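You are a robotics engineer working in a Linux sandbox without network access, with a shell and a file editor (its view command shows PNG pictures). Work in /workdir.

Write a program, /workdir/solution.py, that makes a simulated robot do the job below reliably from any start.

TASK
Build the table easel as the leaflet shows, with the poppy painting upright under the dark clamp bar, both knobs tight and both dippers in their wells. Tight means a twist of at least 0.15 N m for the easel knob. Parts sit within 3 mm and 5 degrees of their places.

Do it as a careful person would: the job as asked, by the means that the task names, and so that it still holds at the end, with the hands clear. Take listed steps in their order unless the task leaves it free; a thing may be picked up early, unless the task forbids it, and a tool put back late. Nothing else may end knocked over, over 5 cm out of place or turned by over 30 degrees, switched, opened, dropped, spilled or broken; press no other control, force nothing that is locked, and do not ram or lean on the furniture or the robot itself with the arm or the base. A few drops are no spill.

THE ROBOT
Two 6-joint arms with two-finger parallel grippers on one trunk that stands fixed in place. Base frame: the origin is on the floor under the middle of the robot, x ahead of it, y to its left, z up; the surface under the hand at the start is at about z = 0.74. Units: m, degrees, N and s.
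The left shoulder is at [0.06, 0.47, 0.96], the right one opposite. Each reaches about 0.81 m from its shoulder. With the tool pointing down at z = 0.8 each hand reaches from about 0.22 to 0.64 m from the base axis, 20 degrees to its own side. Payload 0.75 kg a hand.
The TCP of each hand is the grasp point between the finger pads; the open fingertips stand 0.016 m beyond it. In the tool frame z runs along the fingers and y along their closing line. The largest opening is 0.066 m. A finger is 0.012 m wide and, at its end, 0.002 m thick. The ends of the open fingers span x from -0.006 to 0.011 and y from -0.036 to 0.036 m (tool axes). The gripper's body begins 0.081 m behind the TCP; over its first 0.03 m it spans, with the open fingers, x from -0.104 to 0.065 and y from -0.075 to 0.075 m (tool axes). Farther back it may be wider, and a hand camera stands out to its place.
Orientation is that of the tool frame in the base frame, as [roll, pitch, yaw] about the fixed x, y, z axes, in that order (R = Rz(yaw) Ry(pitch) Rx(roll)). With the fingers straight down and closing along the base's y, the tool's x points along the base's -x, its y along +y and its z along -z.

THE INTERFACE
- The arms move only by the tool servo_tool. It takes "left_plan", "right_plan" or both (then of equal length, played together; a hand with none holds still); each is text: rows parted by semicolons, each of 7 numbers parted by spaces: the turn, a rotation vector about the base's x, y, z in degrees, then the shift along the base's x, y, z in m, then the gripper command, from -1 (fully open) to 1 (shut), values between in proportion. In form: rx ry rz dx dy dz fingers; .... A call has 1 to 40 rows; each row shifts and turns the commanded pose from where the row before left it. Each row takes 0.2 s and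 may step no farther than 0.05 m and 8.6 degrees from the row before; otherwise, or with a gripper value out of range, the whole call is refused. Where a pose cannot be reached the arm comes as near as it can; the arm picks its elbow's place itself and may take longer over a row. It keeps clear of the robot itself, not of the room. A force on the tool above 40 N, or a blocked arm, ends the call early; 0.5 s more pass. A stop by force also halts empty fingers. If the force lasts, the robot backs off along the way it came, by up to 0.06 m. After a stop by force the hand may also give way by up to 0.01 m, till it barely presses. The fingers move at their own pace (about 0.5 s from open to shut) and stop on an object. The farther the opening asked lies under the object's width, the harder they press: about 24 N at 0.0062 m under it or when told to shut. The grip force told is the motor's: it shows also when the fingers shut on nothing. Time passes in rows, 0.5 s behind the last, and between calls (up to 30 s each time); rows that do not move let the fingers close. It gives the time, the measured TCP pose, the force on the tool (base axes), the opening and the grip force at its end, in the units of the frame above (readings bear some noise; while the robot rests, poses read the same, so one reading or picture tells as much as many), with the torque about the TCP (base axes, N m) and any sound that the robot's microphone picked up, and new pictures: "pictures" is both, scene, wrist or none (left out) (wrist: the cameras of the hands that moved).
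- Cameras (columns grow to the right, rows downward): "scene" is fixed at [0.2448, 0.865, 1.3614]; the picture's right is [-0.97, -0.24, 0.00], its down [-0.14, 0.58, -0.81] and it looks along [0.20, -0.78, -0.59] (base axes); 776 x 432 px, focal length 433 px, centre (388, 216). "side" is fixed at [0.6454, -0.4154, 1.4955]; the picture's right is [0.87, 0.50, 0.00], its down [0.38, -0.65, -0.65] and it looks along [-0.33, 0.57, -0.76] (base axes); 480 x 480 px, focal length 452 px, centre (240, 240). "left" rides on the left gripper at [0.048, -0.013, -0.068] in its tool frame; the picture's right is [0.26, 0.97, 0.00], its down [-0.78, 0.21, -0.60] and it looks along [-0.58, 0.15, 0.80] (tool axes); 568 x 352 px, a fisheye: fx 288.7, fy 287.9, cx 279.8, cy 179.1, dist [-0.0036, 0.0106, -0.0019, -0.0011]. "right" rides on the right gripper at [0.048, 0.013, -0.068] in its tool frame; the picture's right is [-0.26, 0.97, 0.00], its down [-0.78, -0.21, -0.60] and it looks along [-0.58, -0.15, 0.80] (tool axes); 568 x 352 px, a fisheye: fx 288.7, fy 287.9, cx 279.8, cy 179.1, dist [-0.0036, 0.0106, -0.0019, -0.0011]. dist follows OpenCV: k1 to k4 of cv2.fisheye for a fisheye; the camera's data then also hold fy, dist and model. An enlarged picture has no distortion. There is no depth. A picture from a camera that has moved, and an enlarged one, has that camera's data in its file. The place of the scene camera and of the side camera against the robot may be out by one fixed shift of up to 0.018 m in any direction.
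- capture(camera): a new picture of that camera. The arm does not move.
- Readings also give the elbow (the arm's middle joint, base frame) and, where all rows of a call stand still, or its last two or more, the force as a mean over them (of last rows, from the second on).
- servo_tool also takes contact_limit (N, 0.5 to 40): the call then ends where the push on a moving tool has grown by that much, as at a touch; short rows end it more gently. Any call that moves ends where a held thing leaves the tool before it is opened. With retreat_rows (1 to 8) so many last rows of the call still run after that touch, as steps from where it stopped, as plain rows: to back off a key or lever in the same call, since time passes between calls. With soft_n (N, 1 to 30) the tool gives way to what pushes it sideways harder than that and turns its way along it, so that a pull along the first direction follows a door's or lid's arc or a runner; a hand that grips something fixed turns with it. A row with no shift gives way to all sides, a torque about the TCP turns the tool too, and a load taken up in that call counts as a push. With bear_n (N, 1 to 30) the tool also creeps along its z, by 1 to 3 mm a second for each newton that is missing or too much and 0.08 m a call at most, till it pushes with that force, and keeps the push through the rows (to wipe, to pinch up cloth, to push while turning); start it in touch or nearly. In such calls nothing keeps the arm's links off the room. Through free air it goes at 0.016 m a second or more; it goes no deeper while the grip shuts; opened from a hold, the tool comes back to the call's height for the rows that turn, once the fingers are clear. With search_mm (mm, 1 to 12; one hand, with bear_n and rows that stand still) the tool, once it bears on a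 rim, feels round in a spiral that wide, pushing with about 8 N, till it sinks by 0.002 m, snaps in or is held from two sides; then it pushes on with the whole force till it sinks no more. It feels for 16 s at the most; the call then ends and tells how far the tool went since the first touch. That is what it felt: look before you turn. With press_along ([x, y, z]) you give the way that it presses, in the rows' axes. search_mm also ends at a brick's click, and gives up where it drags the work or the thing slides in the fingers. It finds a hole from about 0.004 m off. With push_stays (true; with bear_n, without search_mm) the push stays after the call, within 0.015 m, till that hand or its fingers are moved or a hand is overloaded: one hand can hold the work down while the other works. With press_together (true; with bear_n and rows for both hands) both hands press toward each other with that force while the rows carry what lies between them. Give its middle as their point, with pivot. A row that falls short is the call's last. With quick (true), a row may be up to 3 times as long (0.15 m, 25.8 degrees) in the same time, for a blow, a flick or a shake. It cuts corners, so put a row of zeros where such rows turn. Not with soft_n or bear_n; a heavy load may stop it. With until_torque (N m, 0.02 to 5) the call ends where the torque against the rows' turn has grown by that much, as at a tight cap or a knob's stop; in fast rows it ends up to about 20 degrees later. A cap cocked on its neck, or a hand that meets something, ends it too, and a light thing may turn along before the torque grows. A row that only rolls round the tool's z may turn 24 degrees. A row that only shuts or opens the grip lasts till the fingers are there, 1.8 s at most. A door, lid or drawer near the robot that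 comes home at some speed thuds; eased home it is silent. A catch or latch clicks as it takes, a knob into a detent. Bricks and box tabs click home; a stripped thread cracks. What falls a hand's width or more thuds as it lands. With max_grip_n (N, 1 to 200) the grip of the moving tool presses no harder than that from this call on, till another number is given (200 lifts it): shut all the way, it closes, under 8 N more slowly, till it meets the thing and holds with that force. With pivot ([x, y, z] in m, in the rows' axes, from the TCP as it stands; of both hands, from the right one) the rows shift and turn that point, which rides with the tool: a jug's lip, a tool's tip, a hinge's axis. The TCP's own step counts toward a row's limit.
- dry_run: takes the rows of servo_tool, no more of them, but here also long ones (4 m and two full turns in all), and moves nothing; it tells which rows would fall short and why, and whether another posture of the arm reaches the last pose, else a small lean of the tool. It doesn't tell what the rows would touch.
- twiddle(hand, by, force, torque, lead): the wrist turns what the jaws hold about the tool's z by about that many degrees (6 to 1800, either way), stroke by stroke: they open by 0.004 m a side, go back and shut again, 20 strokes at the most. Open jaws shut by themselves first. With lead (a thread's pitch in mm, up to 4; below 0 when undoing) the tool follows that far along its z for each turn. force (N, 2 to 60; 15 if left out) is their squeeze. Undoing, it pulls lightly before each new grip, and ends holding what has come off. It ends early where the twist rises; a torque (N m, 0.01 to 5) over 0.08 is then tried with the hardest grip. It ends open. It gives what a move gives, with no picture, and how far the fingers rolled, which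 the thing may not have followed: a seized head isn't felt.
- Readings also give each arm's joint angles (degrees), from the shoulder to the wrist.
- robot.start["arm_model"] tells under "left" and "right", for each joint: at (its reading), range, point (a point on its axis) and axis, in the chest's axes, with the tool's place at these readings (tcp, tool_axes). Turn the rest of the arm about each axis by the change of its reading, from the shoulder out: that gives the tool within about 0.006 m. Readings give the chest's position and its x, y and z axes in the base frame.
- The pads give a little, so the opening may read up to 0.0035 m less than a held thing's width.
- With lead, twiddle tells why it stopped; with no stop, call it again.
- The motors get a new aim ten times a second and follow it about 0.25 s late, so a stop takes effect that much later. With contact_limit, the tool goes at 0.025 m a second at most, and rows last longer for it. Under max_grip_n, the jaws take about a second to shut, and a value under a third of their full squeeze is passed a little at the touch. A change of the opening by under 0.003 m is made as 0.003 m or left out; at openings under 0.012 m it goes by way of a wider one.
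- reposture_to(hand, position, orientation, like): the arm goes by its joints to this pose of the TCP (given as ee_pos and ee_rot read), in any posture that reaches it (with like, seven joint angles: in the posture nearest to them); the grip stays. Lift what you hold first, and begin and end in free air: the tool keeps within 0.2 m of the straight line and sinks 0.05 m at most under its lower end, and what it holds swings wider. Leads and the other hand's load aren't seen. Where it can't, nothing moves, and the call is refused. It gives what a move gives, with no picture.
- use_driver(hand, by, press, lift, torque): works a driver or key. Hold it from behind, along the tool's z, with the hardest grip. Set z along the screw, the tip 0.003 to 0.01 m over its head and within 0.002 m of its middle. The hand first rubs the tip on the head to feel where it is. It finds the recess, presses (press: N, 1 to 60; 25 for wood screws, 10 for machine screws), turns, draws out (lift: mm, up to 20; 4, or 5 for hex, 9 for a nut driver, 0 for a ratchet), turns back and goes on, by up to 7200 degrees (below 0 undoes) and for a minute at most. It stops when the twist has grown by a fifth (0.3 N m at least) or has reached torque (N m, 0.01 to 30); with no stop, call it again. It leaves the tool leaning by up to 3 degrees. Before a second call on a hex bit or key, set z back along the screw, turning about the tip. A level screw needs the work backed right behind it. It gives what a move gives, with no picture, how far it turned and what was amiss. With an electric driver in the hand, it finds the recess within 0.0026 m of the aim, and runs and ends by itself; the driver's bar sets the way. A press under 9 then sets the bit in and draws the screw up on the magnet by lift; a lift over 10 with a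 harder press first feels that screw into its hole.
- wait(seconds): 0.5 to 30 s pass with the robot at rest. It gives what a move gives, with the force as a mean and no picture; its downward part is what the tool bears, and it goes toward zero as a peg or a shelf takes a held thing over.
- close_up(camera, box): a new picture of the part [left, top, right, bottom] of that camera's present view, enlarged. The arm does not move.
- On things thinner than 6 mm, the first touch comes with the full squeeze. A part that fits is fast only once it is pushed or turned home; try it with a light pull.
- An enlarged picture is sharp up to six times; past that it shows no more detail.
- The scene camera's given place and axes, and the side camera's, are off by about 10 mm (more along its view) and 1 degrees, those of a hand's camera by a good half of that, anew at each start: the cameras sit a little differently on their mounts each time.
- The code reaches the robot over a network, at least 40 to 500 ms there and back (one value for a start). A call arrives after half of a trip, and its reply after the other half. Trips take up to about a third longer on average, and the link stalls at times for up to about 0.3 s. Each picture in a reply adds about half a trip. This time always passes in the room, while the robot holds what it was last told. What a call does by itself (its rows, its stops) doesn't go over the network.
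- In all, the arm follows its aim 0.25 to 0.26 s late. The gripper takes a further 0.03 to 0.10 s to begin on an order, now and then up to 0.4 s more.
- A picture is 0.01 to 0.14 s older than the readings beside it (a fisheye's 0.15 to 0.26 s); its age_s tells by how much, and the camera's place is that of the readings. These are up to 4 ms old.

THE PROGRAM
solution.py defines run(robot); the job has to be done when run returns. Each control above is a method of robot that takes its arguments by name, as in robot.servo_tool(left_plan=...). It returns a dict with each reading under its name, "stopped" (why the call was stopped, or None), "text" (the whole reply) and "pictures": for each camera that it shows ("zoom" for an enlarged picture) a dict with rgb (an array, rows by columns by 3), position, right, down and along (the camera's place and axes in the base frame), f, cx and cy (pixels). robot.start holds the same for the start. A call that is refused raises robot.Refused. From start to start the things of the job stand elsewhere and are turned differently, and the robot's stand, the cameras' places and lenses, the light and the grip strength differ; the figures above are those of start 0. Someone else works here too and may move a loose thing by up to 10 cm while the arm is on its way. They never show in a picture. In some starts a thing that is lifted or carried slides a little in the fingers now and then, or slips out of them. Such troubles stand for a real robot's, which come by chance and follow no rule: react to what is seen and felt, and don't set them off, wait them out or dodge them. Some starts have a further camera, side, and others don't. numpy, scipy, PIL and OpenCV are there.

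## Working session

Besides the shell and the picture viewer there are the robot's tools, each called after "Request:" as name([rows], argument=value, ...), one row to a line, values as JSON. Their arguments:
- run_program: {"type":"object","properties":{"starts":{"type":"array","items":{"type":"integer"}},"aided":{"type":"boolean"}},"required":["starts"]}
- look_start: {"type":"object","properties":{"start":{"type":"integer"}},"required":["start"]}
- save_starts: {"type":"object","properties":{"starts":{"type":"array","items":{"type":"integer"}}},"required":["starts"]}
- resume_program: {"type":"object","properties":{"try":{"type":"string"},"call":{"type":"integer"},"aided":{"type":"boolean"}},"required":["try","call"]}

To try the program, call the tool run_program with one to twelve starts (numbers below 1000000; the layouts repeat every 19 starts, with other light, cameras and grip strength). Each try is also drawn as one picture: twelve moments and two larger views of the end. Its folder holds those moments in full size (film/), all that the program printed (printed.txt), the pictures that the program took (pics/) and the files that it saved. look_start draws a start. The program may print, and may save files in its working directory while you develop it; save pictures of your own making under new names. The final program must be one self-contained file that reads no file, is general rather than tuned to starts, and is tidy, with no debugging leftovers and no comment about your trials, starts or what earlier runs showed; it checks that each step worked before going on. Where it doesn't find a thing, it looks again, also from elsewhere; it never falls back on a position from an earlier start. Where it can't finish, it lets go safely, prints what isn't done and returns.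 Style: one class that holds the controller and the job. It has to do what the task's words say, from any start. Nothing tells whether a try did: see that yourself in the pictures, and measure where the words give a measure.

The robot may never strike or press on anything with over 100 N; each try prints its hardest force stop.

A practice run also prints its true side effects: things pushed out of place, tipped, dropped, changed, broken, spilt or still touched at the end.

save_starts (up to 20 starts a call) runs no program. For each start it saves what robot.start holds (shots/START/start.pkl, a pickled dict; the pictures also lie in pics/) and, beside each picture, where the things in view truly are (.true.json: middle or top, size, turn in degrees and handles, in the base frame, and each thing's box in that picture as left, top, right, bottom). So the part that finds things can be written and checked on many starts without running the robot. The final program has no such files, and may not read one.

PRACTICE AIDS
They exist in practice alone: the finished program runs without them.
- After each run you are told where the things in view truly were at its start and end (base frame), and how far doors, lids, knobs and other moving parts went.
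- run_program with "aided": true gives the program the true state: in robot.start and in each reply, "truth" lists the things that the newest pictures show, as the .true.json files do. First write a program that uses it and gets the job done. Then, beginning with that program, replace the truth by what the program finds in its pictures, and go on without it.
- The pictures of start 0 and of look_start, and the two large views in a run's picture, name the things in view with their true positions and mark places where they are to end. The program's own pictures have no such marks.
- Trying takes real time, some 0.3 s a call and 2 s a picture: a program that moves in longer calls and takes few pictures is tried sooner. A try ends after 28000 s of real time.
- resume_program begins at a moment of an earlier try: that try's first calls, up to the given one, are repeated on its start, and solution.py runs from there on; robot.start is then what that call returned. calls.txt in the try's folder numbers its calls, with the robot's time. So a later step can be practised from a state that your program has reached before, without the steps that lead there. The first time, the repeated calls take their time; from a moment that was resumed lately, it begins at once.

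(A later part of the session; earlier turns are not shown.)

```bash
cd /workdir && grep -E "send|closed|settle" runs/040_start50/printed.txt | sed -E 's/band \[\[[^]]*\], \[[^]]*\]\]//' | cut -c1-200 | head -24; grep -h -E "settle base|settle .* False" runs/033_start*/printed.txt | grep base | cut -c1-120
```

```text
[55]     send right 2 () z 739.7 tool [ 339.7 -448.1 1175.6] q [  4.4 -24.4  93.9   3.   91.3  -0.5] lag [ 0.1 -1.2  0.1 -0.1 -0.4  0.1]  [4.4, 0.8, 4.3]
[56]     send right 27 (False,) z 739.7 tool [337.8 -46.8 809.8] q [ 56.7  40.7  77.1   2.9  62.5 -29.8] lag [-0.2 -0.3 -0.5 -0.  -0.5 -0.6]  [-3.3, -5.1, 2.7]
[59]     send right 7 (False,) z 740.1 tool [338.9 -47.6 780.2] q [ 56.4  43.6  77.8   2.4  59.1 -30.5] lag [-0.3 -0.3  0.2 -0.  -0.7  0.3]  [0.9, 0.9, 1.6]
[60]     send right 2 (False,) z 740.1 tool [340.  -49.2 778.7] q [ 56.2  43.6  78.1   2.6  58.7 -30.5] lag [-0.1 -2.3 -0.1  0.  -0.3  0.5]  [2.9, 5.0, -1.5]
[63]     send right 5 (False,) z 740.1 tool [340.6 -46.9 761.9] q [ 56.4  45.4  78.2   2.1  56.2 -29.5] lag [ 0.1  0.1 -0.2  0.1 -0.2 -0.4]  [-0.3, -0.2, 2.7]
[64]     send right 2 () z 740.1 tool [340.7 -47.  761.7] q [ 56.4  45.4  78.2   2.1  56.2 -29.5] lag [ 0.1 -0.  -0.2  0.1 -0.2 -0.1]  [-2.2, -3.5, 6.7]
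[66]   closed [-0.2  0.  -0.3  0.3 -0.   0.1] [-0.1 -0.3 -0.2  0.2 -0.1 -0. ] 60.8 marks 83
[67]     send right 13 (False,) z 772.4 tool [337.2 -49.6 794.8] q [ 56.5  42.   77.5   2.3  61.6 -29.3] lag [-0.  -3.3 -0.8 -0.1  0.1 -0.3]  [0.1, 0.1, -7.7]
[71]     send right 49 (False,) z 792.1 tool [443.7 -78.2 813. ] q [ 45.6  50.2  57.9   2.1  74.3 151.1] lag [-0.2 -2.1  5.3  0.3 -5.9 -0.1]  [0.5, 1.6, -0.8]
[74]     send right 9 (False,) z 740.6 tool [437.8 -83.7 761.3] q [ 45.5  53.   63.    2.4  66.3 150.8] lag [-0.1 -1.8  1.1  0.2 -1.8 -0.1]  [-0.1, -1.0, 16.6]
[75]     send right 3 (False,) z 740.1 tool [437.5 -83.7 761.2] q [ 45.5  52.2  64.5   2.6  64.6 150.8] lag [-0.1 -3.2 -0.5 -0.  -0.1  0. ]  [0.8, -0.2, 9.0]
[76]     send right 3 (False,) z 740.7 tool [438.1 -82.  762.2] q [ 45.6  52.1  64.5   2.4  64.3 150.6] lag [ 0.1 -3.1 -1.2 -0.1  0.7  0.3]  [-1.9, -3.6, -4.0]
[77]     send right 1 (True,) z 740.8 tool [439.5 -79.7 762.5] q [ 45.7  52.5  63.8   2.3  64.4 150.7] lag [-0.  -2.4  0.5  0.1 -0.5 -0. ]  [-8.2, -6.8, 0.3]
[77]       settle base False 4 made good 18.2 [  0.2   0.6   0.3  -1.4   1.8 -11. ]
[78]     send right 3 (True,) z 739.5 tool [440.4 -79.6 761. ] q [ 45.6  52.9  63.3   2.5  64.6 150.6] lag [-0.2 -0.   0.9  0.1 -1.9  0.4]  [-15.3, -16.6, 24.1]
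[79]     send right 2 () z 739.7 tool [440.5 -79.5 755.9] q [ 45.6  53.5  63.    2.5  64.3 151.8] lag [-0.2 -0.7  1.1  0.1 -1.5 -0.8]  [-6.1, -4.7, 22.1]
[80]     send right 10 (False,) z 739.7 tool [437.6 -82.2 786.9] q [ 45.6  51.1  61.3   2.7  70.4 151.8] lag [-0.1 -4.4 -0.1 -0.1 -0.2 -0.2]  [0.9, 1.1, -3.5]
[83]     send right 26 (False,) z 739.9 tool [ 341.1 -443.6 1178.3] q [  4.9 -23.4  92.5   2.9  92.8  -0. ] lag [-0.4 -2.8  3.3 -0.3 -2.7 -0.5]  [4.6, 1.2, 3.9]
[131]       settle base False 3 made good 10.6 [  1.    0.1   0.2  -2.1   2.6 -10.6]
[119]       settle base False 2 made good 17.0 [-0.9  1.3 -0.2 -1.6  0.1 13.1]
[154]       settle base False 2 made good 12.3 [ 1.9 -0.7  0.3 -0.1  1.4 -8.9]
[94]       settle base True 5 made good 11.9 [ 0.2  0.2  0.2 -1.   2.  -4.1]
[92]       settle base False 4 made good 13.1 [-0.4  0.8 -0.1 -3.1 -2.  -8.8]
[80]       settle base False 4 made good 19.0 [  0.4   0.8   0.1  -2.6   1.1 -11.6]
[77]       settle base True 3 made good 7.6 [-0.1 -0.   0.2  0.3  0.6  0.9]
[82]       settle base False 4 made good 17.0 [ 0.7  0.8 -0.1 -2.2  3.8 -8.1]
[77]       settle base False 2 made good 13.1 [ 0.5  0.5  0.   3.   4.2 -6.9]
[76]       settle base False 2 made good 19.3 [-0.8 -1.5  0.2  2.7 -0.7 16. ]
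[77]       settle base False 2 made good 10.9 [ 1.4 -0.9  0.7  2.7  4.1 10.2]
```

```bash
cd /workdir && wc -l src/*.py && cat tools/build.sh && cat tools/devsol.py && cat dev/logged.py
```

```text
   167 src/10_geometry.py
   178 src/20_shapes.py
   207 src/30_vision.py
    69 src/35_parts.py
    53 src/40_head.py
   181 src/50_belief.py
    62 src/55_looking.py
   138 src/57_finding.py
   184 src/60_motion.py
   228 src/65_planning.py
   113 src/67_survey.py
   177 src/70_handling.py
   218 src/80_fitting.py
   151 src/90_job.py
  2126 total
#!/bin/bash
cat /workdir/src/[0-9]*.py > /workdir/dev/easel.py
import sys; sys.path.insert(0,'/workdir/dev')
from logged import *
def run(robot):
    Logged(robot).go()
from aid import *
import traceback
class Logged(Debug):
    def say(s,*a): print('[%d]'%s.robot.n,*a,flush=True)
    record=None
    def view(s,camera,picture):
        if s.record is not None: s.record.append((camera,picture,{k:v for k,v in s.reply.items() if k not in('pictures','truth')}))
        return super().view(camera,picture)
    def survey(s):
        s.record=[]; super().survey()
        pickle.dump(dict(start=s.robot.start,views=s.record),open('views.pk','wb')); s.record=None
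        s.say('things',' | '.join('%s %.0f %.0f %.0f %.0f'%(n,*apply(s.place(n),MODELS[s.frames[n].kind].middle),heading(s.place(n)[:3,2 if 'post' in n else 0])) for n in s.things()),'LOST',s.lost)
    def seek(s,views,name,kind):
        f=super().seek(views,name,kind); s.found=f; return f
    def relocate(s,views,name):
        r=super().relocate(views,name); f=s.found
        if r: s.say('   found',name,'%.2f'%f.score,'askew'*f.askew,np.round(apply(f.T,MODELS[s.frames[name].kind].middle)),'up',np.round(f.T[2,:3],2),'yaw %.0f'%heading(f.T[:3,2 if 'post' in name else 0]),len(views))
        return r
    def register(s,view,names):
        r=super().register(view,names)
        if not r: s.say('   unregistered',view.camera,view.n)
        return r
    def search(s,views,names):
        s.say('search',names if len(names)<12 else 'all'); super().search(views,names); s.say('searched; lost',s.lost)
    def choose_site(s):
        s.rehearsing=True; s.merits=[]; t=time.process_time(); r=super().choose_site(); s.rehearsing=False
        s.say('site',r[:2,3].round(),'%.0f'%heading(r[:3,0]),np.round(s.merits,1).tolist(),'cpu %.0f'%(time.process_time()-t)); return r
    rehearsing=False
    def rehearse(s,site,to_beat):
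        r=super().rehearse(site,to_beat); s.merits.append(r); return r
    def pick_up(s,plan):
        s.say('pick',plan.name,plan.hand,'skew',plan.skew,'merit %.2f'%plan.merit,plan.grip[:3,3].round(),plan.grip[:3,2])
        return super().pick_up(plan)
    def close_on(s,plan,*f,**k):
        off=untwist(s.relative(plan.name,plan.hand)@plan.grip); super().close_on(plan,*f,**k); s.grip=plan.grip; a=s.arms[plan.hand]; s.say('  closed',off.round(1),untwist(s.relative(plan.name,plan.hand)@plan.grip).round(1),'%.1f'%a.opening,'marks',a.marks and len(a.marks.uv))
    def relabel(s,name,twin):
        super().relabel(name,twin); s.grip=inverse(twin)@s.grip
    def check_load(s,hand,*a):
        s.how=''; super().check_load(hand,*a); n=s.arms[hand].load; s.say('  load',s.how or 'kept',untwist(s.relative(n,hand)@s.grip).round(1),'blur %.1f'%s.blur(n,hand),'%.1f'%s.arms[hand].opening)
    how=''
    def track_load(s,hand,*a):
        n=s.arms[hand].load; T=s.frames[n].T; r=super().track_load(hand,*a); s.how+='lost' if not r else '' if s.frames[n].T is T else 'MOVED'; return r
    def measure_load(s,hand,view): s.how+='meas'; super().measure_load(hand,view)
    def come_down(s,hand,name,seat):
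        n=s.robot.n; super().come_down(hand,name,seat); s.say('      came',s.robot.n-n,s.error_at(name,seat@shift(z=PARTS[s.frames[name].kind].entry+3.5)).round(1))
    def on_stud(s,hand,name,seat):
        e=s.error_at(name,seat).round(1); r=super().on_stud(hand,name,seat); s.say('  on stud',r,e,s.error_at(name,seat).round(1)); return r
    def glide(s,hand,goal,*a,**k):
        n=s.robot.n; r=super().glide(hand,goal,*a,**k)
        if n==s.robot.n: s.say('      glide refused',hand,step_between(s.place(hand),goal))
        return r
    def settle(s,hand,name,goal,*a,**k):
        n=s.robot.n; r=super().settle(hand,name,goal,*a,**k); A=s.arms[hand]; d=np.linalg.norm((links(hand,A.read+A.made_good)[3]-links(hand,A.read)[3])[:3,3])
        if d>5 or not r: s.say('      settle',name,r,s.robot.n-n,'made good %.1f'%d,untwist(inverse(goal)@s.place(name)).round(1))
        return r
    def travel(s,hand,goal):
        r=super().travel(hand,goal)
        if not r: s.say('      no travel',hand,s.joints(hand).round(),goal.round(),s.room(hand,np.array([s.joints(hand),goal])).round())
        return r
    def trace(s,name,felt,free):
        if len(felt)>1 or not felt or len(free)<4: s.say('   stroke',s.turned[name],np.round(felt,2).tolist(),'%.2f'%np.median(free),[round(a.opening,1) for a in s.arms.values()])
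    def plan_strokes(s,name,seat):
        p=super().plan_strokes(name,seat)
        if not s.rehearsing and p: s.say('  strokes',p.hand,p.stroke,'lean %.0f'%np.degrees(np.arccos(-p.grip[2,2])),'%.2f'%p.merit,s.turned[name])
        return p
    def hand_over(s,giver,plan): s.say('handover',giver,plan.grip[:3,3].round(),plan.grip[:3,2]); return super().hand_over(giver,plan)
    def set_down(s,hand,place): s.say('set down',place[:3,3].round(),'%.0f'%heading(place[:3,0])); return super().set_down(hand,place)
    def refit(s,name,seat): s.say('refit',name); return super().refit(name,seat)
    def inspect(s,hand,name,*a,**k):
        r=super().inspect(hand,name,*a,**k); s.say('  inspect',r,sd(s.doubt(name,HOSTS[s.frames[name].kind]))); return r
    def slide(s,hand,name,seat,height,*a):
        super().slide(hand,name,seat,height,*a); s.say('      slid %.0f'%height,s.error_at(name,seat@shift(z=height)).round(1),s.reply[hand+'_force'])
    def lower(s,hand,name,seat):
        try: return super().lower(hand,name,seat)
        finally: s.say('  lowered',s.error_at(name,seat).round(1),s.reply[hand+'_force'])
    def check_seated(s,name,seat):
        r=super().check_seated(name,seat); s.say('  seated',r,untwist(inverse(seat)@s.frames[name].T).round(1)); return r
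    def go(s,first=0,last=99):
        try:
            for i,(what,step,args) in enumerate(s.steps()):
                if first<=i<=last:
                    s.say('STEP',i,what); ok=s.persist(step,*args,attempts=s.attempts); s.checkpoint('s%d'%i)
                    if not ok: print('NOT DONE',what); break
            else: print('ALL DONE')
            for h in HANDS: s.persist(s.clear,h,attempts=2)
        except Exception: traceback.print_exc(file=sys.stdout)
        s.flush()
        print('\n'*700)
    attempts=4
```

```bash
cd /workdir && cat src/60_motion.py
```

```text
    # ------------------------------------------------------------ planning moves

    def postures(self, hand, tools):
        """The joint angles for tool poses in the world, and the margin (about millimetres) left to the arm's limits."""
        flanges = inverse(self.place(hand + ' shoulder')) @ tools @ self.relative(hand + ' flange', hand)
        q, slack = solve_arm(hand, flanges)
        return q, np.minimum(slack - 8, 3 * joint_room(q - self.arms[hand].offsets))

    def tool_at(self, hand, q):
        return self.place(hand + ' shoulder') @ links(hand, q)[3] @ self.relative(hand, hand + ' flange')

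    def own_frames(self, hand):
        return [name for name in self.frames if hand in self.lineage(name)]

    def hand_solids(self, hand, opening=None):
        """The gripper in the tool's frame: with the given opening and empty, or as it is and with its load."""
        arm = self.arms[hand]
        half = (arm.opening if opening is None else opening) / 2
        parts = [(np.eye(4), hand + ' palm'), (shift(y=half), 'finger+'), (shift(y=-half), 'finger-')]
        if arm.load and opening is None:
            parts.append((self.frames[arm.load].T, self.frames[arm.load].kind))
        return np.concatenate([carried(T, MODELS[kind].solids) for T, kind in parts])

    def obstacles(self, but):
        return np.concatenate([self.all_solids(but), self.keep_out])

    def room(self, hand, q, avoid=None):
        """The clearance of the arm and its load in each posture."""
        moving = np.concatenate([carried(self.tool_at(hand, q), self.hand_solids(hand)), self.arm_solids(hand, q)[:, 1:]], 1)
        fixed = self.obstacles(self.own_frames(hand))
        return clearance(moving, fixed if avoid is None else np.concatenate([fixed, avoid]))

    def swept(self, hand, tools):
        """The room that the arm and its load take in these tool poses."""
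        parts = carried(tools, self.hand_solids(hand)), self.arm_solids(hand, self.postures(hand, tools)[0])
        return np.concatenate(parts, 1).reshape(-1, 8, 3)

    def between(self, hand, start, goal, spacing):
        """Postures from one to the other, so close that no point of the hand moves much more than the spacing."""
        corners = apply(self.tool_at(hand, np.linspace(start, goal, 8)), 130 * np.r_[np.eye(3), -np.eye(3)])
        length = np.linalg.norm(np.diff(corners, axis=0), axis=2).sum(0).max()
        return np.linspace(start, goal, int(max(length / spacing, np.abs(goal - start).max() * 2 / spacing)) + 2)

    def route(self, hand, goal, margin, widening, tilt, direct):
        """Waypoints to the goal that keep a margin to everything; at the ends it may be less, but it has to widen
        from there. A load leans by no more than the tilt beyond what it does at the ends."""
        ends = np.array([self.joints(hand), goal])
        end_room, end_tools = self.room(hand, ends), self.tool_at(hand, ends)
        load = self.arms[hand].load
        up = self.frames[load].T[:3, 2] if load else np.zeros(3)
        lowest = np.cos(min(np.arccos(np.clip(end_tools[:, 2, :3] @ up, -1, 1)).max() + tilt * DEG, np.pi))

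        def allowed(q):
            tools = self.tool_at(hand, q)
            away = np.linalg.norm(tools[:, None, :3, 3] - end_tools[:, :3, 3], axis=2)
            need = np.minimum(margin, (end_room - 2 + widening * away).min(1))
            return (self.room(hand, q) >= need) & (tools[:, 2, :3] @ up >= lowest)

        def passable(start, end):
            q = self.between(hand, start, end, 14)
            return allowed(q[::4]).all() and allowed(q).all()

        if end_room[1] < -1:
            return None
        if direct and passable(*ends):
            return list(ends)
        share = np.clip(self.random.uniform(-.3, 1.3, (400, 1)), 0, 1)
        stray = self.random.normal([0, -.6, -.2, 0, 0, 0], 1, (400, 6)) * self.random.uniform(.3, 1.5, (400, 1))
        vias = ends[0] + share * (ends[1] - ends[0]) + stray * [14, 18, 14, 25, 18, 25]
        vias = vias[(joint_room(vias - self.arms[hand].offsets) > 0) & (vias[:, 2] > 36)]
        vias = vias[np.argsort(np.linalg.norm((vias[:, None] - ends) * [2, 2, 2, 1, 1, .7], axis=2).sum(1))]
        exits, slack = self.postures(hand, np.concatenate([
            shift(z=rise) @ end_tools @ shift(z=-back) for rise, back in ((0, 50), (50, 0), (40, 40), (0, 110), (110, 0), (90, 90))]))
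        vias, trees = np.r_[exits[slack > 0], vias], ([[ends[0]]], [[ends[1]]])
        for via in vias[allowed(vias)][:90]:
            reached = [next((path + [via] for path in tree[:1] + sorted(tree[1:], key=lambda p: np.abs(p[-1] - via).sum())[:2]
                             if passable(path[-1], via)), None) for tree in trees]
            if all(reached):
                return reached[0] + reached[1][-2::-1]
            for tree, path in zip(trees, reached):
                tree += [path] if path else []
        return None

    # ------------------------------------------------------------ moving

    def send(self, hand, aims, touching=False, **options):
        """Plays joint aims as rows. In free air, whatever lag friction does not explain is taken as the aim's own
        error and so made good by the next move. Tells whether all rows ran."""
        arm, complete = self.arms[hand], True
        for start in range(0, len(aims), 40):
            tools = links(hand, np.array([arm.aim, *aims[start:start + 40]]))[3]
            rows = [np.r_[step_between(a, b) / [1, 1, 1, 1000, 1000, 1000], 1 - 2 * arm.asked / FULL_OPENING]
                    for a, b in zip(tools, tools[1:])]
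            plan = '; '.join(' '.join(f'{value:.6f}' for value in row) for row in rows)
            reply = self.note(self.robot.servo_tool(**{hand + '_plan': plan}, **options))
            arm.aim = aims[start:start + 40][-1]
            complete = not reply['stopped'] and 'as far as the arm can' not in reply['text']
            if not complete:
                arm.aim = arm.read + np.mean(dead_band(hand, arm.read), 0)
            self.check_hold(hand)
            if not complete:
                break
        if not touching:
            explained = arm.read + np.clip(arm.aim - arm.read, *dead_band(hand, arm.read))
            arm.aim, arm.made_good = explained, arm.made_good + arm.aim - explained
        return complete

    def follow(self, hand, path, touching=False, **options):
        """Goes through the postures, one a row, with the aim of each joint ahead by its friction."""
        arm, aims = self.arms[hand], []
        path = np.asarray(path) - arm.offsets
        lead = np.clip(arm.aim - arm.read, *dead_band(hand, arm.read))
        ahead = path[np.minimum(np.arange(len(path) - 1) + 3, len(path) - 1)]
        for here, there, change in zip(path, path[1:], ahead - path[:-1]):
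            low, high = dead_band(hand, here)
            before, lead = lead, np.where(change > .05, high, np.where(change < -.05, low, lead))
            if not aims and np.abs(lead - before).max() > .4:
                aims.append(here + lead)
            aims.append(there + lead)
        while True:
            chain = np.array([arm.aim, *aims])
            tools = links(hand, chain)[3]
            steps = np.array([step_between(a, b) for a, b in zip(tools, tools[1:])])
            long = np.flatnonzero((np.linalg.norm(steps[:, :3], axis=1) > 8.4) | (np.linalg.norm(steps[:, 3:], axis=1) > 48))
            if not len(long):
                return self.send(hand, aims, touching, **options)
            aims = list(np.insert(aims, long, (chain[long] + chain[long + 1]) / 2, 0))

    def travel(self, hand, goal):
        """Goes to a posture by a clear route, easing in and out of each leg. If stopped, it goes back and round."""
        for direct in (True, False):
            cares = ((25 if direct else 45, .35, 25), (20, .12, 25), (25, .2, 180), (10, .05, 180))
            waypoints = next(filter(None, (self.route(hand, goal, *care, direct) for care in cares)), None)
            if waypoints is None:
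                return False
            path = [waypoints[0]]
            for start, end in zip(waypoints, waypoints[1:]):
                fine, k = self.between(hand, start, end, 2), 0
                while k < len(fine) - 1:
                    k = min(k + int(min(14 if self.arms[hand].load else 18, 3 + min(k, len(fine) - k) / 2)), len(fine) - 1)
                    path.append(fine[k])
            if self.follow(hand, path + [goal]):
                return True
            reached = np.argmin(np.abs(np.array(path) - self.joints(hand)).max(1))
            self.follow(hand, [self.joints(hand), *path[:max(reached, 1)][:-6:-1]])
        return False

    def move_to(self, hand, tool):
        require(self.travel(hand, self.postures(hand, tool)[0]), f'the {hand} arm found no clear way')

    def glide(self, hand, goal, pace=8., touching=False, **options):
        """Moves the tool along a straight line, by so many millimetres a row."""
        start = self.place(hand)
        step = step_between(start, goal)
        rows = int(max(np.linalg.norm(step[3:]), 3 * np.linalg.norm(step[:3])) / pace) + 1
        path, margin = self.postures(hand, np.array([blend(start, goal, share) for share in np.linspace(0, 1, rows + 1)]))
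        if margin[1:].min() < min(margin[0], -5) - 1 or np.abs(np.diff(path, axis=0)).max() > 45:
            return False
        return self.follow(hand, path, touching, **options)

    def settle(self, hand, name, goal, tolerance, tries=9):
        """Brings the tool, or a thing that it holds, to within a tolerance for each turn and shift of the goal.
        If much lag has to be made good, something is in the way, and the arm stops pushing."""
        arm = self.arms[hand]
        arm.made_good = np.zeros(6)
        for _ in range(tries):
            if np.all(np.abs(untwist(inverse(goal) @ self.place(name))) <= tolerance):
                return True
            if not self.glide(hand, goal @ self.relative(hand, name), 5):
                break
            if np.linalg.norm((links(hand, arm.read + arm.made_good)[3] - links(hand, arm.read)[3])[:3, 3]) > 9:
                arm.aim = arm.aim + arm.made_good
                self.glide(hand, self.place(hand), touching=True)
                break
        return np.all(np.abs(untwist(inverse(goal) @ self.place(name))) <= 2 * np.asarray(tolerance))

    def set_fingers(self, hand, opening):
        arm = self.arms[hand]
        arm.asked = min(opening, FULL_OPENING)
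        self.send(hand, [arm.aim] * 2, touching=True)

    def park(self, hand, posture=PARKED):
        return np.abs(self.joints(hand) - posture).max() < 5 or self.travel(hand, posture)
```

```bash
cd /workdir && cat src/70_handling.py
```

```text
    # ------------------------------------------------------------ handling

    def in_hand(self, name, doubt):
        """A doubt in the frame of the hand that holds a thing, as a doubt of the thing."""
        A = adjoint(inverse(self.frames[name].T))
        return A @ doubt @ A.T

    def check_hold(self, hand):
        arm = self.arms[hand]
        if arm.load and arm.opening < max(arm.width - 8, 1):
            name, arm.load = arm.load, None
            self.add(name, 'table', shift(z=-TABLE_HEIGHT), SHOVED)
            self.lost.add(name)
            require(False, f'the {name} slipped out of the fingers')

    def mark_load(self, hand, view):
        """Notes where the load's edges show in the hand's own camera."""
        arm = self.arms[hand]
        line, arm.marks = self.outline_in(view, arm.load), None
        if len(line.uv):
            offset, strength = edges_across(view.tones, line, 4)
            line.uv += offset[:, :1] * line.normal
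            line.slopes = line.slopes @ adjoint(inverse(self.frames[arm.load].T))
            sharp = strength[:, 0] > .4
            arm.marks = Record(**{key: value[sharp] for key, value in vars(line).items()}) if sharp.sum() > 15 else None

    def track_load(self, hand, view, slack):
        """Finds the marked edges again and moves the load with them. Tells whether they were found."""
        arm, root = self.arms[hand], np.linalg.cholesky(SLIDE)
        offset, strength = edges_across(view.tones, arm.marks, 30)
        tries = np.r_[np.zeros((1, 6)), self.random.normal(size=(40, 6))]
        slide, rest, fits = pull_onto_edges(arm.marks.slopes @ root, arm.marks.scale, offset, strength, tries[0], tries, np.geomspace(1.2, .2, 9))
        still = (strength * np.exp(-.5 * (offset / np.maximum(.2 * arm.marks.scale, .8)[:, None]) ** 2)).max(1) > .2
        moved = fits.sum() > 1.05 * still.sum() + 2
        if (fits if moved else still).mean() < (.7 if moved else .5):
            return False
        self.loosen(arm.load, self.in_hand(arm.load, root @ rest @ root.T * (2 if moved else slack ** 2)))
        if moved:
            self.frames[arm.load].T = twist(root @ slide) @ self.frames[arm.load].T
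            self.mark_load(hand, view)
        return True

    def measure_load(self, hand, view):
        name = self.arms[hand].load
        self.arms[hand].marks = None
        if self.sight(hand, name, self.in_hand(name, spread([4, 20, 4], [10, 1, 10], GRIP_POINT)), view=view):
            self.mark_load(hand, view)

    def check_load(self, hand, slack=.7):
        """Looks whether the load has slid in the fingers, and if so how far."""
        arm = self.arms[hand]
        if arm.skewed:
            return self.close_on(arm.skewed)
        view = self.snap(hand)
        tracked = arm.marks and self.track_load(hand, view, slack)
        if not tracked:
            self.loosen(arm.load, self.in_hand(arm.load, SLIDE * slack ** 2))
        if not tracked or self.blur(arm.load, hand) > 8:
            self.measure_load(hand, view)

    def close_on(self, plan, lightly=False):
        """Shuts the fingers. They centre the thing and square it as far as it gives way; along the pads it stays where it was."""
        hand, name, arm, skew = plan.hand, plan.name, self.arms[plan.hand], abs(plan.skew)
        off = untwist(self.relative(name, hand) @ plan.grip) * [0, 1, 0, 1, 0, 1]
        self.set_fingers(hand, plan.width - .8 if lightly else 0)
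        view = self.snap(hand)
        arm.skewed = plan if lightly or skew and arm.opening > plan.width + 1 else None
        if not max(plan.width - 5, 1) < arm.opening < plan.width + 5 + skew / 3:
            self.set_fingers(hand, plan.width + GAP + skew / 3)
            self.back_off(hand)
            self.lost.update([] if self.frames[name].parent in HANDS else [name])
            require(False, f'the fingers missed the {name}')
        arm.load, arm.width = name, plan.width
        left = np.sign(plan.skew) * np.clip(np.arctan2(arm.opening - plan.width + 1, 16) / DEG, 0, skew)
        self.add(name, hand, twist(off) @ inverse(plan.grip @ skewed(left)), np.zeros((6, 6)))
        self.loosen(name, self.in_hand(name, spread([1.5 + min(skew / 4, 3), 2, 1.5 + skew / 8], [1.5, .5, 1.5], GRIP_POINT)))
        self.measure_load(hand, view)

    def release(self, hand):
        arm = self.arms[hand]
        arm.load = None
        self.set_fingers(hand, arm.width + GAP)

    def back_off(self, hand):
        self.glide(hand, self.place(hand) @ shift(z=-BACK_OFF), 6)

    def approach(self, hand, name, tool, opening):
        """Brings the open fingers round a thing and makes sure on the way that it still is where it was seen."""
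        planned, built_in = self.place(name), name in self.things('base')
        self.tried[name, hand].append(tails(planned @ tool))
        require(self.room(hand, self.joints(hand)[None])[0] > 25 or self.park(hand), f'the {hand} hand could not get clear')
        self.set_fingers(hand, opening)
        self.move_to(hand, planned @ tool @ shift(z=-BACK_OFF))
        for back, tolerance in ((20, [1, 1, 1, 2, 1.5, 4]), (0, [.8, .8, .8, 1.5, 1, 1.5])):
            self.loosen(name, spread([.2, .2, .5], [1, 1, .3]))
            if not self.sight(hand, name, *((SHOVED, 'base') if built_in else (spread([3, 3, 5], [8, 8, 3]),))):
                self.lost.update([] if self.frames[name].parent in HANDS else [name])
                self.glide(hand, planned @ tool @ shift(z=-BACK_OFF))
                require(False, f'the {name} is not where it was seen')
            if back and np.linalg.norm(((self.place(name) - planned) @ tool)[:3, 3]) > 10:
                self.move_to(hand, self.place(name) @ tool @ shift(z=-BACK_OFF))
            goal = self.place(name) @ tool @ shift(z=-back)
            if not self.settle(hand, hand, goal, tolerance, 5) and np.abs(step_between(goal, self.place(hand))).max() > 6:
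                self.back_off(hand)
                require(False, f'the fingers could not get round the {name}')

    def grasp(self, plan):
        """A skewed grip is light till the thing has been raised, since it would jam the thing in its holder."""
        self.approach(plan.hand, plan.name, plan.grip @ skewed(plan.skew), plan.width + GAP + abs(plan.skew) / 3)
        self.close_on(plan, lightly=plan.skew != 0)

    def pick_up(self, plan):
        self.park(OTHER[plan.hand])
        self.grasp(plan)
        self.lift(plan.hand)

    def lift(self, hand):
        """Raises the load, and raises it further while that frees it from what is round it."""
        for rise in (LIFT, 18, 18):
            tools = shift(z=[0, rise]) @ self.place(hand)
            here, there = self.room(hand, self.postures(hand, tools)[0])
            if rise < LIFT and not self.arms[hand].skewed and (here > 26 or there < here + 3):
                break
            self.glide(hand, tools[1], 4)
            self.check_load(hand)

    def hand_over(self, giver, plan):
        self.park(plan.hand)
        self.move_to(giver, plan.place @ self.relative(giver, plan.name))
        self.check_load(giver)
        self.grasp(plan)
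        self.release(giver)
        self.back_off(giver)
        self.park(giver)
        self.check_load(plan.hand)

    def set_down(self, hand, place):
        """Stands the load on the table or a board."""
        name = self.arms[hand].load
        self.park(OTHER[hand])
        self.move_to(hand, shift(z=LIFT) @ place @ self.relative(hand, name))
        self.check_load(hand)
        self.settle(hand, name, shift(z=12) @ place, [1, 1, 1, 2, 2, 3])
        self.glide(hand, shift(z=-4) @ place @ self.relative(hand, name), 3, touching=True)
        self.add(name, 'table', inverse(self.place('table')) @ place, spread(.5, 3) if name != 'base' else spread([.1, .1, 2], [3, 3, .2]))
        self.release(hand)
        self.back_off(hand)
        if not self.sight(hand, name, SHOVED):
            self.lost.add(name)
            require(False, f'the {name} does not stand where it was put')

    def bring(self, kind, seat):
        """Fetches a part, unless a hand has it already, and changes the grip till it can seat the part."""
        for _ in range(5):
            target = self.place('base') @ seat
            if not self.named(kind, HANDS):
                require(self.named(kind, ['table']), f'the {kind} was not found')
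                plan = self.plan_fetch(self.named(kind, ['table']), target)
                require(plan, f'no grip can bring the {kind} to its place')
                self.pick_up(plan)
            name = self.named(kind, HANDS)[0]
            hand = self.frames[name].parent
            grip, width = self.relative(hand, name), self.arms[hand].width
            merit = self.rate_seating(hand, name, target, grip[None], np.array([width]))
            if merit.max() > -np.inf:
                self.relabel(name, inverse(PARTS[kind].twins[np.argmax(merit)]))
                return hand, name
            puts = {either: self.rate_grips(either, name, target) for either in HANDS}
            passing = self.plan_passing(hand, name, grip, width, puts)
            if passing:
                self.hand_over(hand, passing)
            else:
                relay = self.plan_relay(hand, name, grip, width, puts)
                require(relay, f'the grip on the {name} cannot be changed for one that seats it')
                self.set_down(hand, relay.place)
        require(False, f'the {kind} never came into a grip that seats it')
```

```bash
cd /workdir && cat src/80_fitting.py
```

```text
    # ------------------------------------------------------------ fitting a part

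    def nudge_easel(self):
        """Allows for what a touch may have done to the easel."""
        self.loosen('base', NUDGED)
        self.loosen('mast', MAST_PLAY / 2)

    def inspect(self, hand, name, spot, doubt, across=None, avoid=None, reach=130):
        """Looks with a free hand at a part and at the easel round a spot. Tells whether both were made out."""
        around = {other: self.edge_points(other, spot, reach) for other in self.things('base') if other != name}
        around = sorted((other for other in around if len(around[other]) > 10), key=lambda other: -len(around[other]))[:3] or ['base']
        groups = [self.edge_points(name, spot, reach), *(self.edge_points(other, spot, reach) for other in around)]
        if not self.go_look(hand, [np.concatenate(groups[1:]), groups[0]], across=across, avoid=avoid):
            return False
        view = self.snap(hand, np.concatenate(groups))
        return bool(view and self.sight_easel(view, around) and self.follow_up(view, name, doubt))

    def sight_easel(self, view, names):
        """Aligns parts of the easel; if none fits, the easel is sought farther off."""
        names = sorted(names, key=lambda name: -len(self.outline_in(view, name).uv))
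        found = self.follow_up(view, names[0], SHOVED, 'base')
        return any([found] + [(self.align(view, name) or 0) >= FITS for name in names[1:]])

    def crosswise(self, hand):
        return unit(self.place(hand + ' camera')[:3, 2] * [1, 1, 0])

    def over_seat(self, name, seat, height):
        return self.place(HOSTS[self.frames[name].kind]) @ seat @ shift(z=height)

    def error_at(self, name, seat):
        """How far a part is from a seat, in the seat's axes."""
        return untwist(inverse(self.over_seat(name, seat, 0)) @ self.place(name))

    def slide(self, hand, name, seat, height, pace=3.):
        """Moves the load along its seat's axis."""
        self.glide(hand, self.over_seat(name, seat, height) @ self.relative(hand, name), pace, touching=True)

    def line_up(self, hand, name, seat):
        """Brings the load over its seat and measures, from several sides, how the two lie to each other."""
        kind, watcher = self.frames[name].kind, OTHER[hand]
        entry = PARTS[kind].entry
        for _ in range(2):
            hover = self.over_seat(name, seat, entry + HOVER) @ self.relative(hand, name)
            if np.linalg.norm(step_between(self.place(hand), hover)) > 12:
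                self.move_to(hand, hover)
            self.check_load(hand)
        tools = self.over_seat(name, seat, np.linspace(entry + HOVER, 0, 4)) @ self.relative(hand, name)
        avoid = self.swept(hand, np.r_[tools, tools[-1:] @ shift(z=-BACK_OFF)])
        spot, seen = self.over_seat(name, seat, entry)[:3, 3], 0
        for look in range(6):
            seen += self.inspect(watcher, name, spot, self.in_hand(name, spread([4, 8, 4], [5, 2, 5], GRIP_POINT)),
                                 self.crosswise(watcher) if look else None, avoid)
            if seen >= 2 and np.diag(self.doubt(name, HOSTS[kind]))[3:5].max() < 1.2 ** 2:
                break
        require(seen, f'the {name} and its place could not be seen together')

    def come_down(self, hand, name, seat):
        """Brings the load to just over its entry. All the last steps go down, so that no joint has to turn back."""
        entry = PARTS[self.frames[name].kind].entry
        self.settle(hand, name, self.over_seat(name, seat, entry + HOVER), [1.5, 1.5, 1.5, 3, 3, 5], 3)
        self.check_load(hand, .3)
        for attempt in range(5):
            for height in entry + np.array([14, 10, 6.5, 3.5]):
                self.glide(hand, self.over_seat(name, seat, height) @ self.relative(hand, name), 3)
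            if np.all(np.abs(self.error_at(name, seat @ shift(z=height))) < np.multiply([.8, .8, .5, .8, .8, 3], 1 + attempt / 4)):
                return
        require(False, f'the {name} could not be lined up')

    def lower(self, hand, name, seat):
        """Lowers the load along its seat's axis. If it catches before it is well in, it is raised again."""
        part, rest = PARTS[self.frames[name].kind], self.rest_height(name)
        self.come_down(hand, name, seat)
        heights = [height for height in part.entry - np.r_[3, 10, 19, 28, 38, 60:300:35] if height > rest + 3] + [rest - 1]
        for k, height in enumerate(heights):
            self.slide(hand, name, seat, height)
            if k in (1, 4) or height == heights[-1]:
                self.check_load(hand, .5)
            error = self.error_at(name, seat @ shift(z=height))
            if error[5] > 8 or np.abs(error[:2]).max() > 5:
                break
        if height == heights[-1] or self.error_at(name, seat)[5] < part.engaged:
            self.press_home(hand, name, seat)
        if self.error_at(name, seat)[5] > part.engaged or self.frames[name].kind == 'knob' and not self.on_stud(hand, name, seat):
            self.slide(hand, name, seat, part.entry + HOVER, 4)
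            require(False, f'the {name} caught on its way down')

    def rest_height(self, name):
        """The height over its seat down to which a part goes without being turned."""
        return THREAD_RISE * max(1 - self.turned.get(name, 0) / THREAD_TURN, 0) if self.frames[name].kind == 'knob' else 0.

    def press_home(self, hand, name, seat):
        rest = self.rest_height(name)
        for press in PARTS[self.frames[name].kind].presses:
            height = self.error_at(name, seat)[5]
            if press == 3 or height > rest + press / 3:
                self.slide(hand, name, seat, max(rest, height - 3) - press, 2)

    def seat_part(self, name, seat, rise=0.):
        """Enters a part as one of the easel, free only in the ways that its seat leaves it."""
        kind = self.frames[name].kind
        self.add(name, 'base' if kind == 'dipper' else 'mast', seat @ shift(z=rise),
                 spread(.25 if kind == 'post' else [.7, .5, .5], [3 if kind == 'painting' else .4, .5, 2]))
        self.lost.discard(name)

    def let_go(self, hand, name, seat):
        """Leaves a part in its seat. It may stay as high as it was, or slide down."""
        self.glide(hand, self.place(hand), touching=True)
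        rise = max(self.error_at(name, seat)[5], 0) / 2
        self.seat_part(name, seat, rise)
        self.loosen(name, spread(0, rise * Z))
        self.release(hand)

    def withdraw(self, hand):
        self.back_off(hand)
        self.nudge_easel()
        self.park(hand)

    def insert(self, hand, name, seat):
        self.turned.pop(name, None)
        self.park(OTHER[hand])
        self.line_up(hand, name, seat)
        self.lower(hand, name, seat)
        (self.start_knob if self.frames[name].kind == 'knob' else self.let_go)(hand, name, seat)
        self.withdraw(hand)

    def check_seated(self, name, seat):
        """Measures a part that was let go, and tells whether it sits in its seat."""
        spot, seen = self.solids(name).mean((0, 1)), 0
        near, far = sorted(HANDS, key=lambda hand: np.linalg.norm(self.place(hand + ' camera')[:3, 3] - spot))
        for look, hand in enumerate((near, near, near, far, far)):
            seen += self.inspect(hand, name, spot, spread([3, 3, 2], [3, 3, 8]), self.crosswise(hand) if look else None, reach=170)
            off = untwist(inverse(seat) @ self.frames[name].T)
            off = np.abs(off) * [1, 1, len(PARTS[self.frames[name].kind].twins) < 6, 1, 1, off[5] > 0]
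            if seen and np.all(off + np.sqrt(np.diag(self.doubt(name, self.frames[name].parent))) < TOLERANCE - .5):
                break
        self.lost.update([] if seen else [name])
        require(seen, f'the {name} could not be seen in its place')
        return np.all(off < TOLERANCE - .2)

    def refit(self, name, seat):
        """Takes hold again of a part that doesn't sit right. It is pressed home, or lifted out if it is beside its seat."""
        plan = self.plan_fetch([name], self.place('base') @ seat)
        require(plan, f'the {name} does not sit right and cannot be reached')
        self.park(OTHER[plan.hand])
        beside = np.abs(self.error_at(name, seat)[3:5]).max() > 2.5
        self.grasp(plan)
        if beside and self.frames[name].kind in ('painting', 'dipper'):
            self.slide(plan.hand, name, seat, PARTS[self.frames[name].kind].entry + HOVER)
        else:
            self.press_home(plan.hand, name, seat)
            self.let_go(plan.hand, name, seat)
            self.withdraw(plan.hand)

    # ------------------------------------------------------------ the knobs

    def swing(self, hand, seat, grip, start, end, press=0.):
        """Turns the tool about the stud, from one angle to another."""
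        angles = np.linspace(start, end, int(abs(end - start) / 7) + 2)
        tools = self.place('mast') @ seat @ shift(z=-press) @ turn(Z, angles) @ grip
        return self.follow(hand, self.postures(hand, tools)[0], touching=press > 0)

    def on_stud(self, hand, name, seat):
        """Looks from the side whether the held knob has gone over the stud's tip, down to the thread."""
        self.nudge_easel()
        self.inspect(OTHER[hand], name, self.place(name)[:3, 3], self.in_hand(name, SLIDE), Z)
        return np.all(np.abs(self.error_at(name, seat @ shift(z=THREAD_RISE))[3:]) < [2.5, 2.5, 2])

    def start_knob(self, hand, name, seat):
        """Gives the knob its first turn, pressed onto the stud, and lets it go."""
        self.park(OTHER[hand])
        grip = self.relative(hand, name)
        stroke = max(self.strokes(hand, name, self.place('mast') @ seat @ THREAD_START, grip[None])[0, 0], FIRST_STROKE)
        self.swing(hand, seat @ shift(z=THREAD_RISE), grip, 0, -stroke, 3)
        self.turned[name] = stroke
        self.seat_part(name, seat, self.rest_height(name))
        self.release(hand)
        self.swing(hand, self.frames[name].T, grip, -stroke, 0)

    def regrip_knob(self, hand, name, grip, angle):
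        """Turns the open fingers back to the start of the stroke and shuts them on the knob."""
        arm = self.arms[hand]
        self.swing(hand, self.frames[name].T, grip, angle, 0)
        self.loosen('base', NUDGED / 4)
        if self.follow_up(self.snap(hand), name, SHOVED / 3, 'base'):
            self.settle(hand, hand, self.place(name) @ grip, [1.5, 1.5, 3, 1.2, 1.2, 1.5], 3)
        self.set_fingers(hand, 0)
        return arm.opening > arm.width - 3

    def tighten(self, name, seat):
        """Screws a knob down stroke by stroke. Near the end of the thread it goes in small steps and feels the twist."""
        self.seat_part(name, seat, self.rest_height(name))
        plan = self.plan_strokes(name, self.place('mast') @ seat)
        require(plan, f'no hand can turn the {name}')
        hand, angle, free, firm, limit = plan.hand, plan.middle, [.1], [], self.turned[name] + 1.5 * THREAD_TURN
        self.park(OTHER[hand])
        self.arms[hand].width = PARTS['knob'].widths[0]
        self.approach(hand, name, turn(Z, angle) @ plan.grip, self.arms[hand].width + GAP)
        while len(firm) < 2 and self.turned[name] < limit:
            held, angle, felt = self.regrip_knob(hand, name, plan.grip, angle), 0, []
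            while held and angle > -plan.stroke and len(firm) < 2 and sum(twist > TIGHT / 2 for twist in felt) < 5:
                step = min(max(THREAD_TURN - 150 - self.turned[name], 8), plan.stroke + angle)
                self.swing(hand, self.frames[name].T, plan.grip, angle, angle - step, 1)
                angle, self.turned[name] = angle - step, self.turned[name] + step
                total = self.place('mast')[:3, :3] @ seat[:3, 2] @ self.reply[hand + '_ft_torque']
                felt.append(total - np.median(free))
                if step > 8:
                    free.append(total)
                elif felt[-1] > TIGHT:
                    firm.append(felt[-1])
            self.trace(name, felt, free)
            self.seat_part(name, seat, self.rest_height(name))
            self.release(hand)
            if not held:
                break
        self.swing(hand, self.frames[name].T, plan.grip, angle, plan.middle)
        self.withdraw(hand)
        require(len(firm) >= 2, f'the {name} did not get tight')
```

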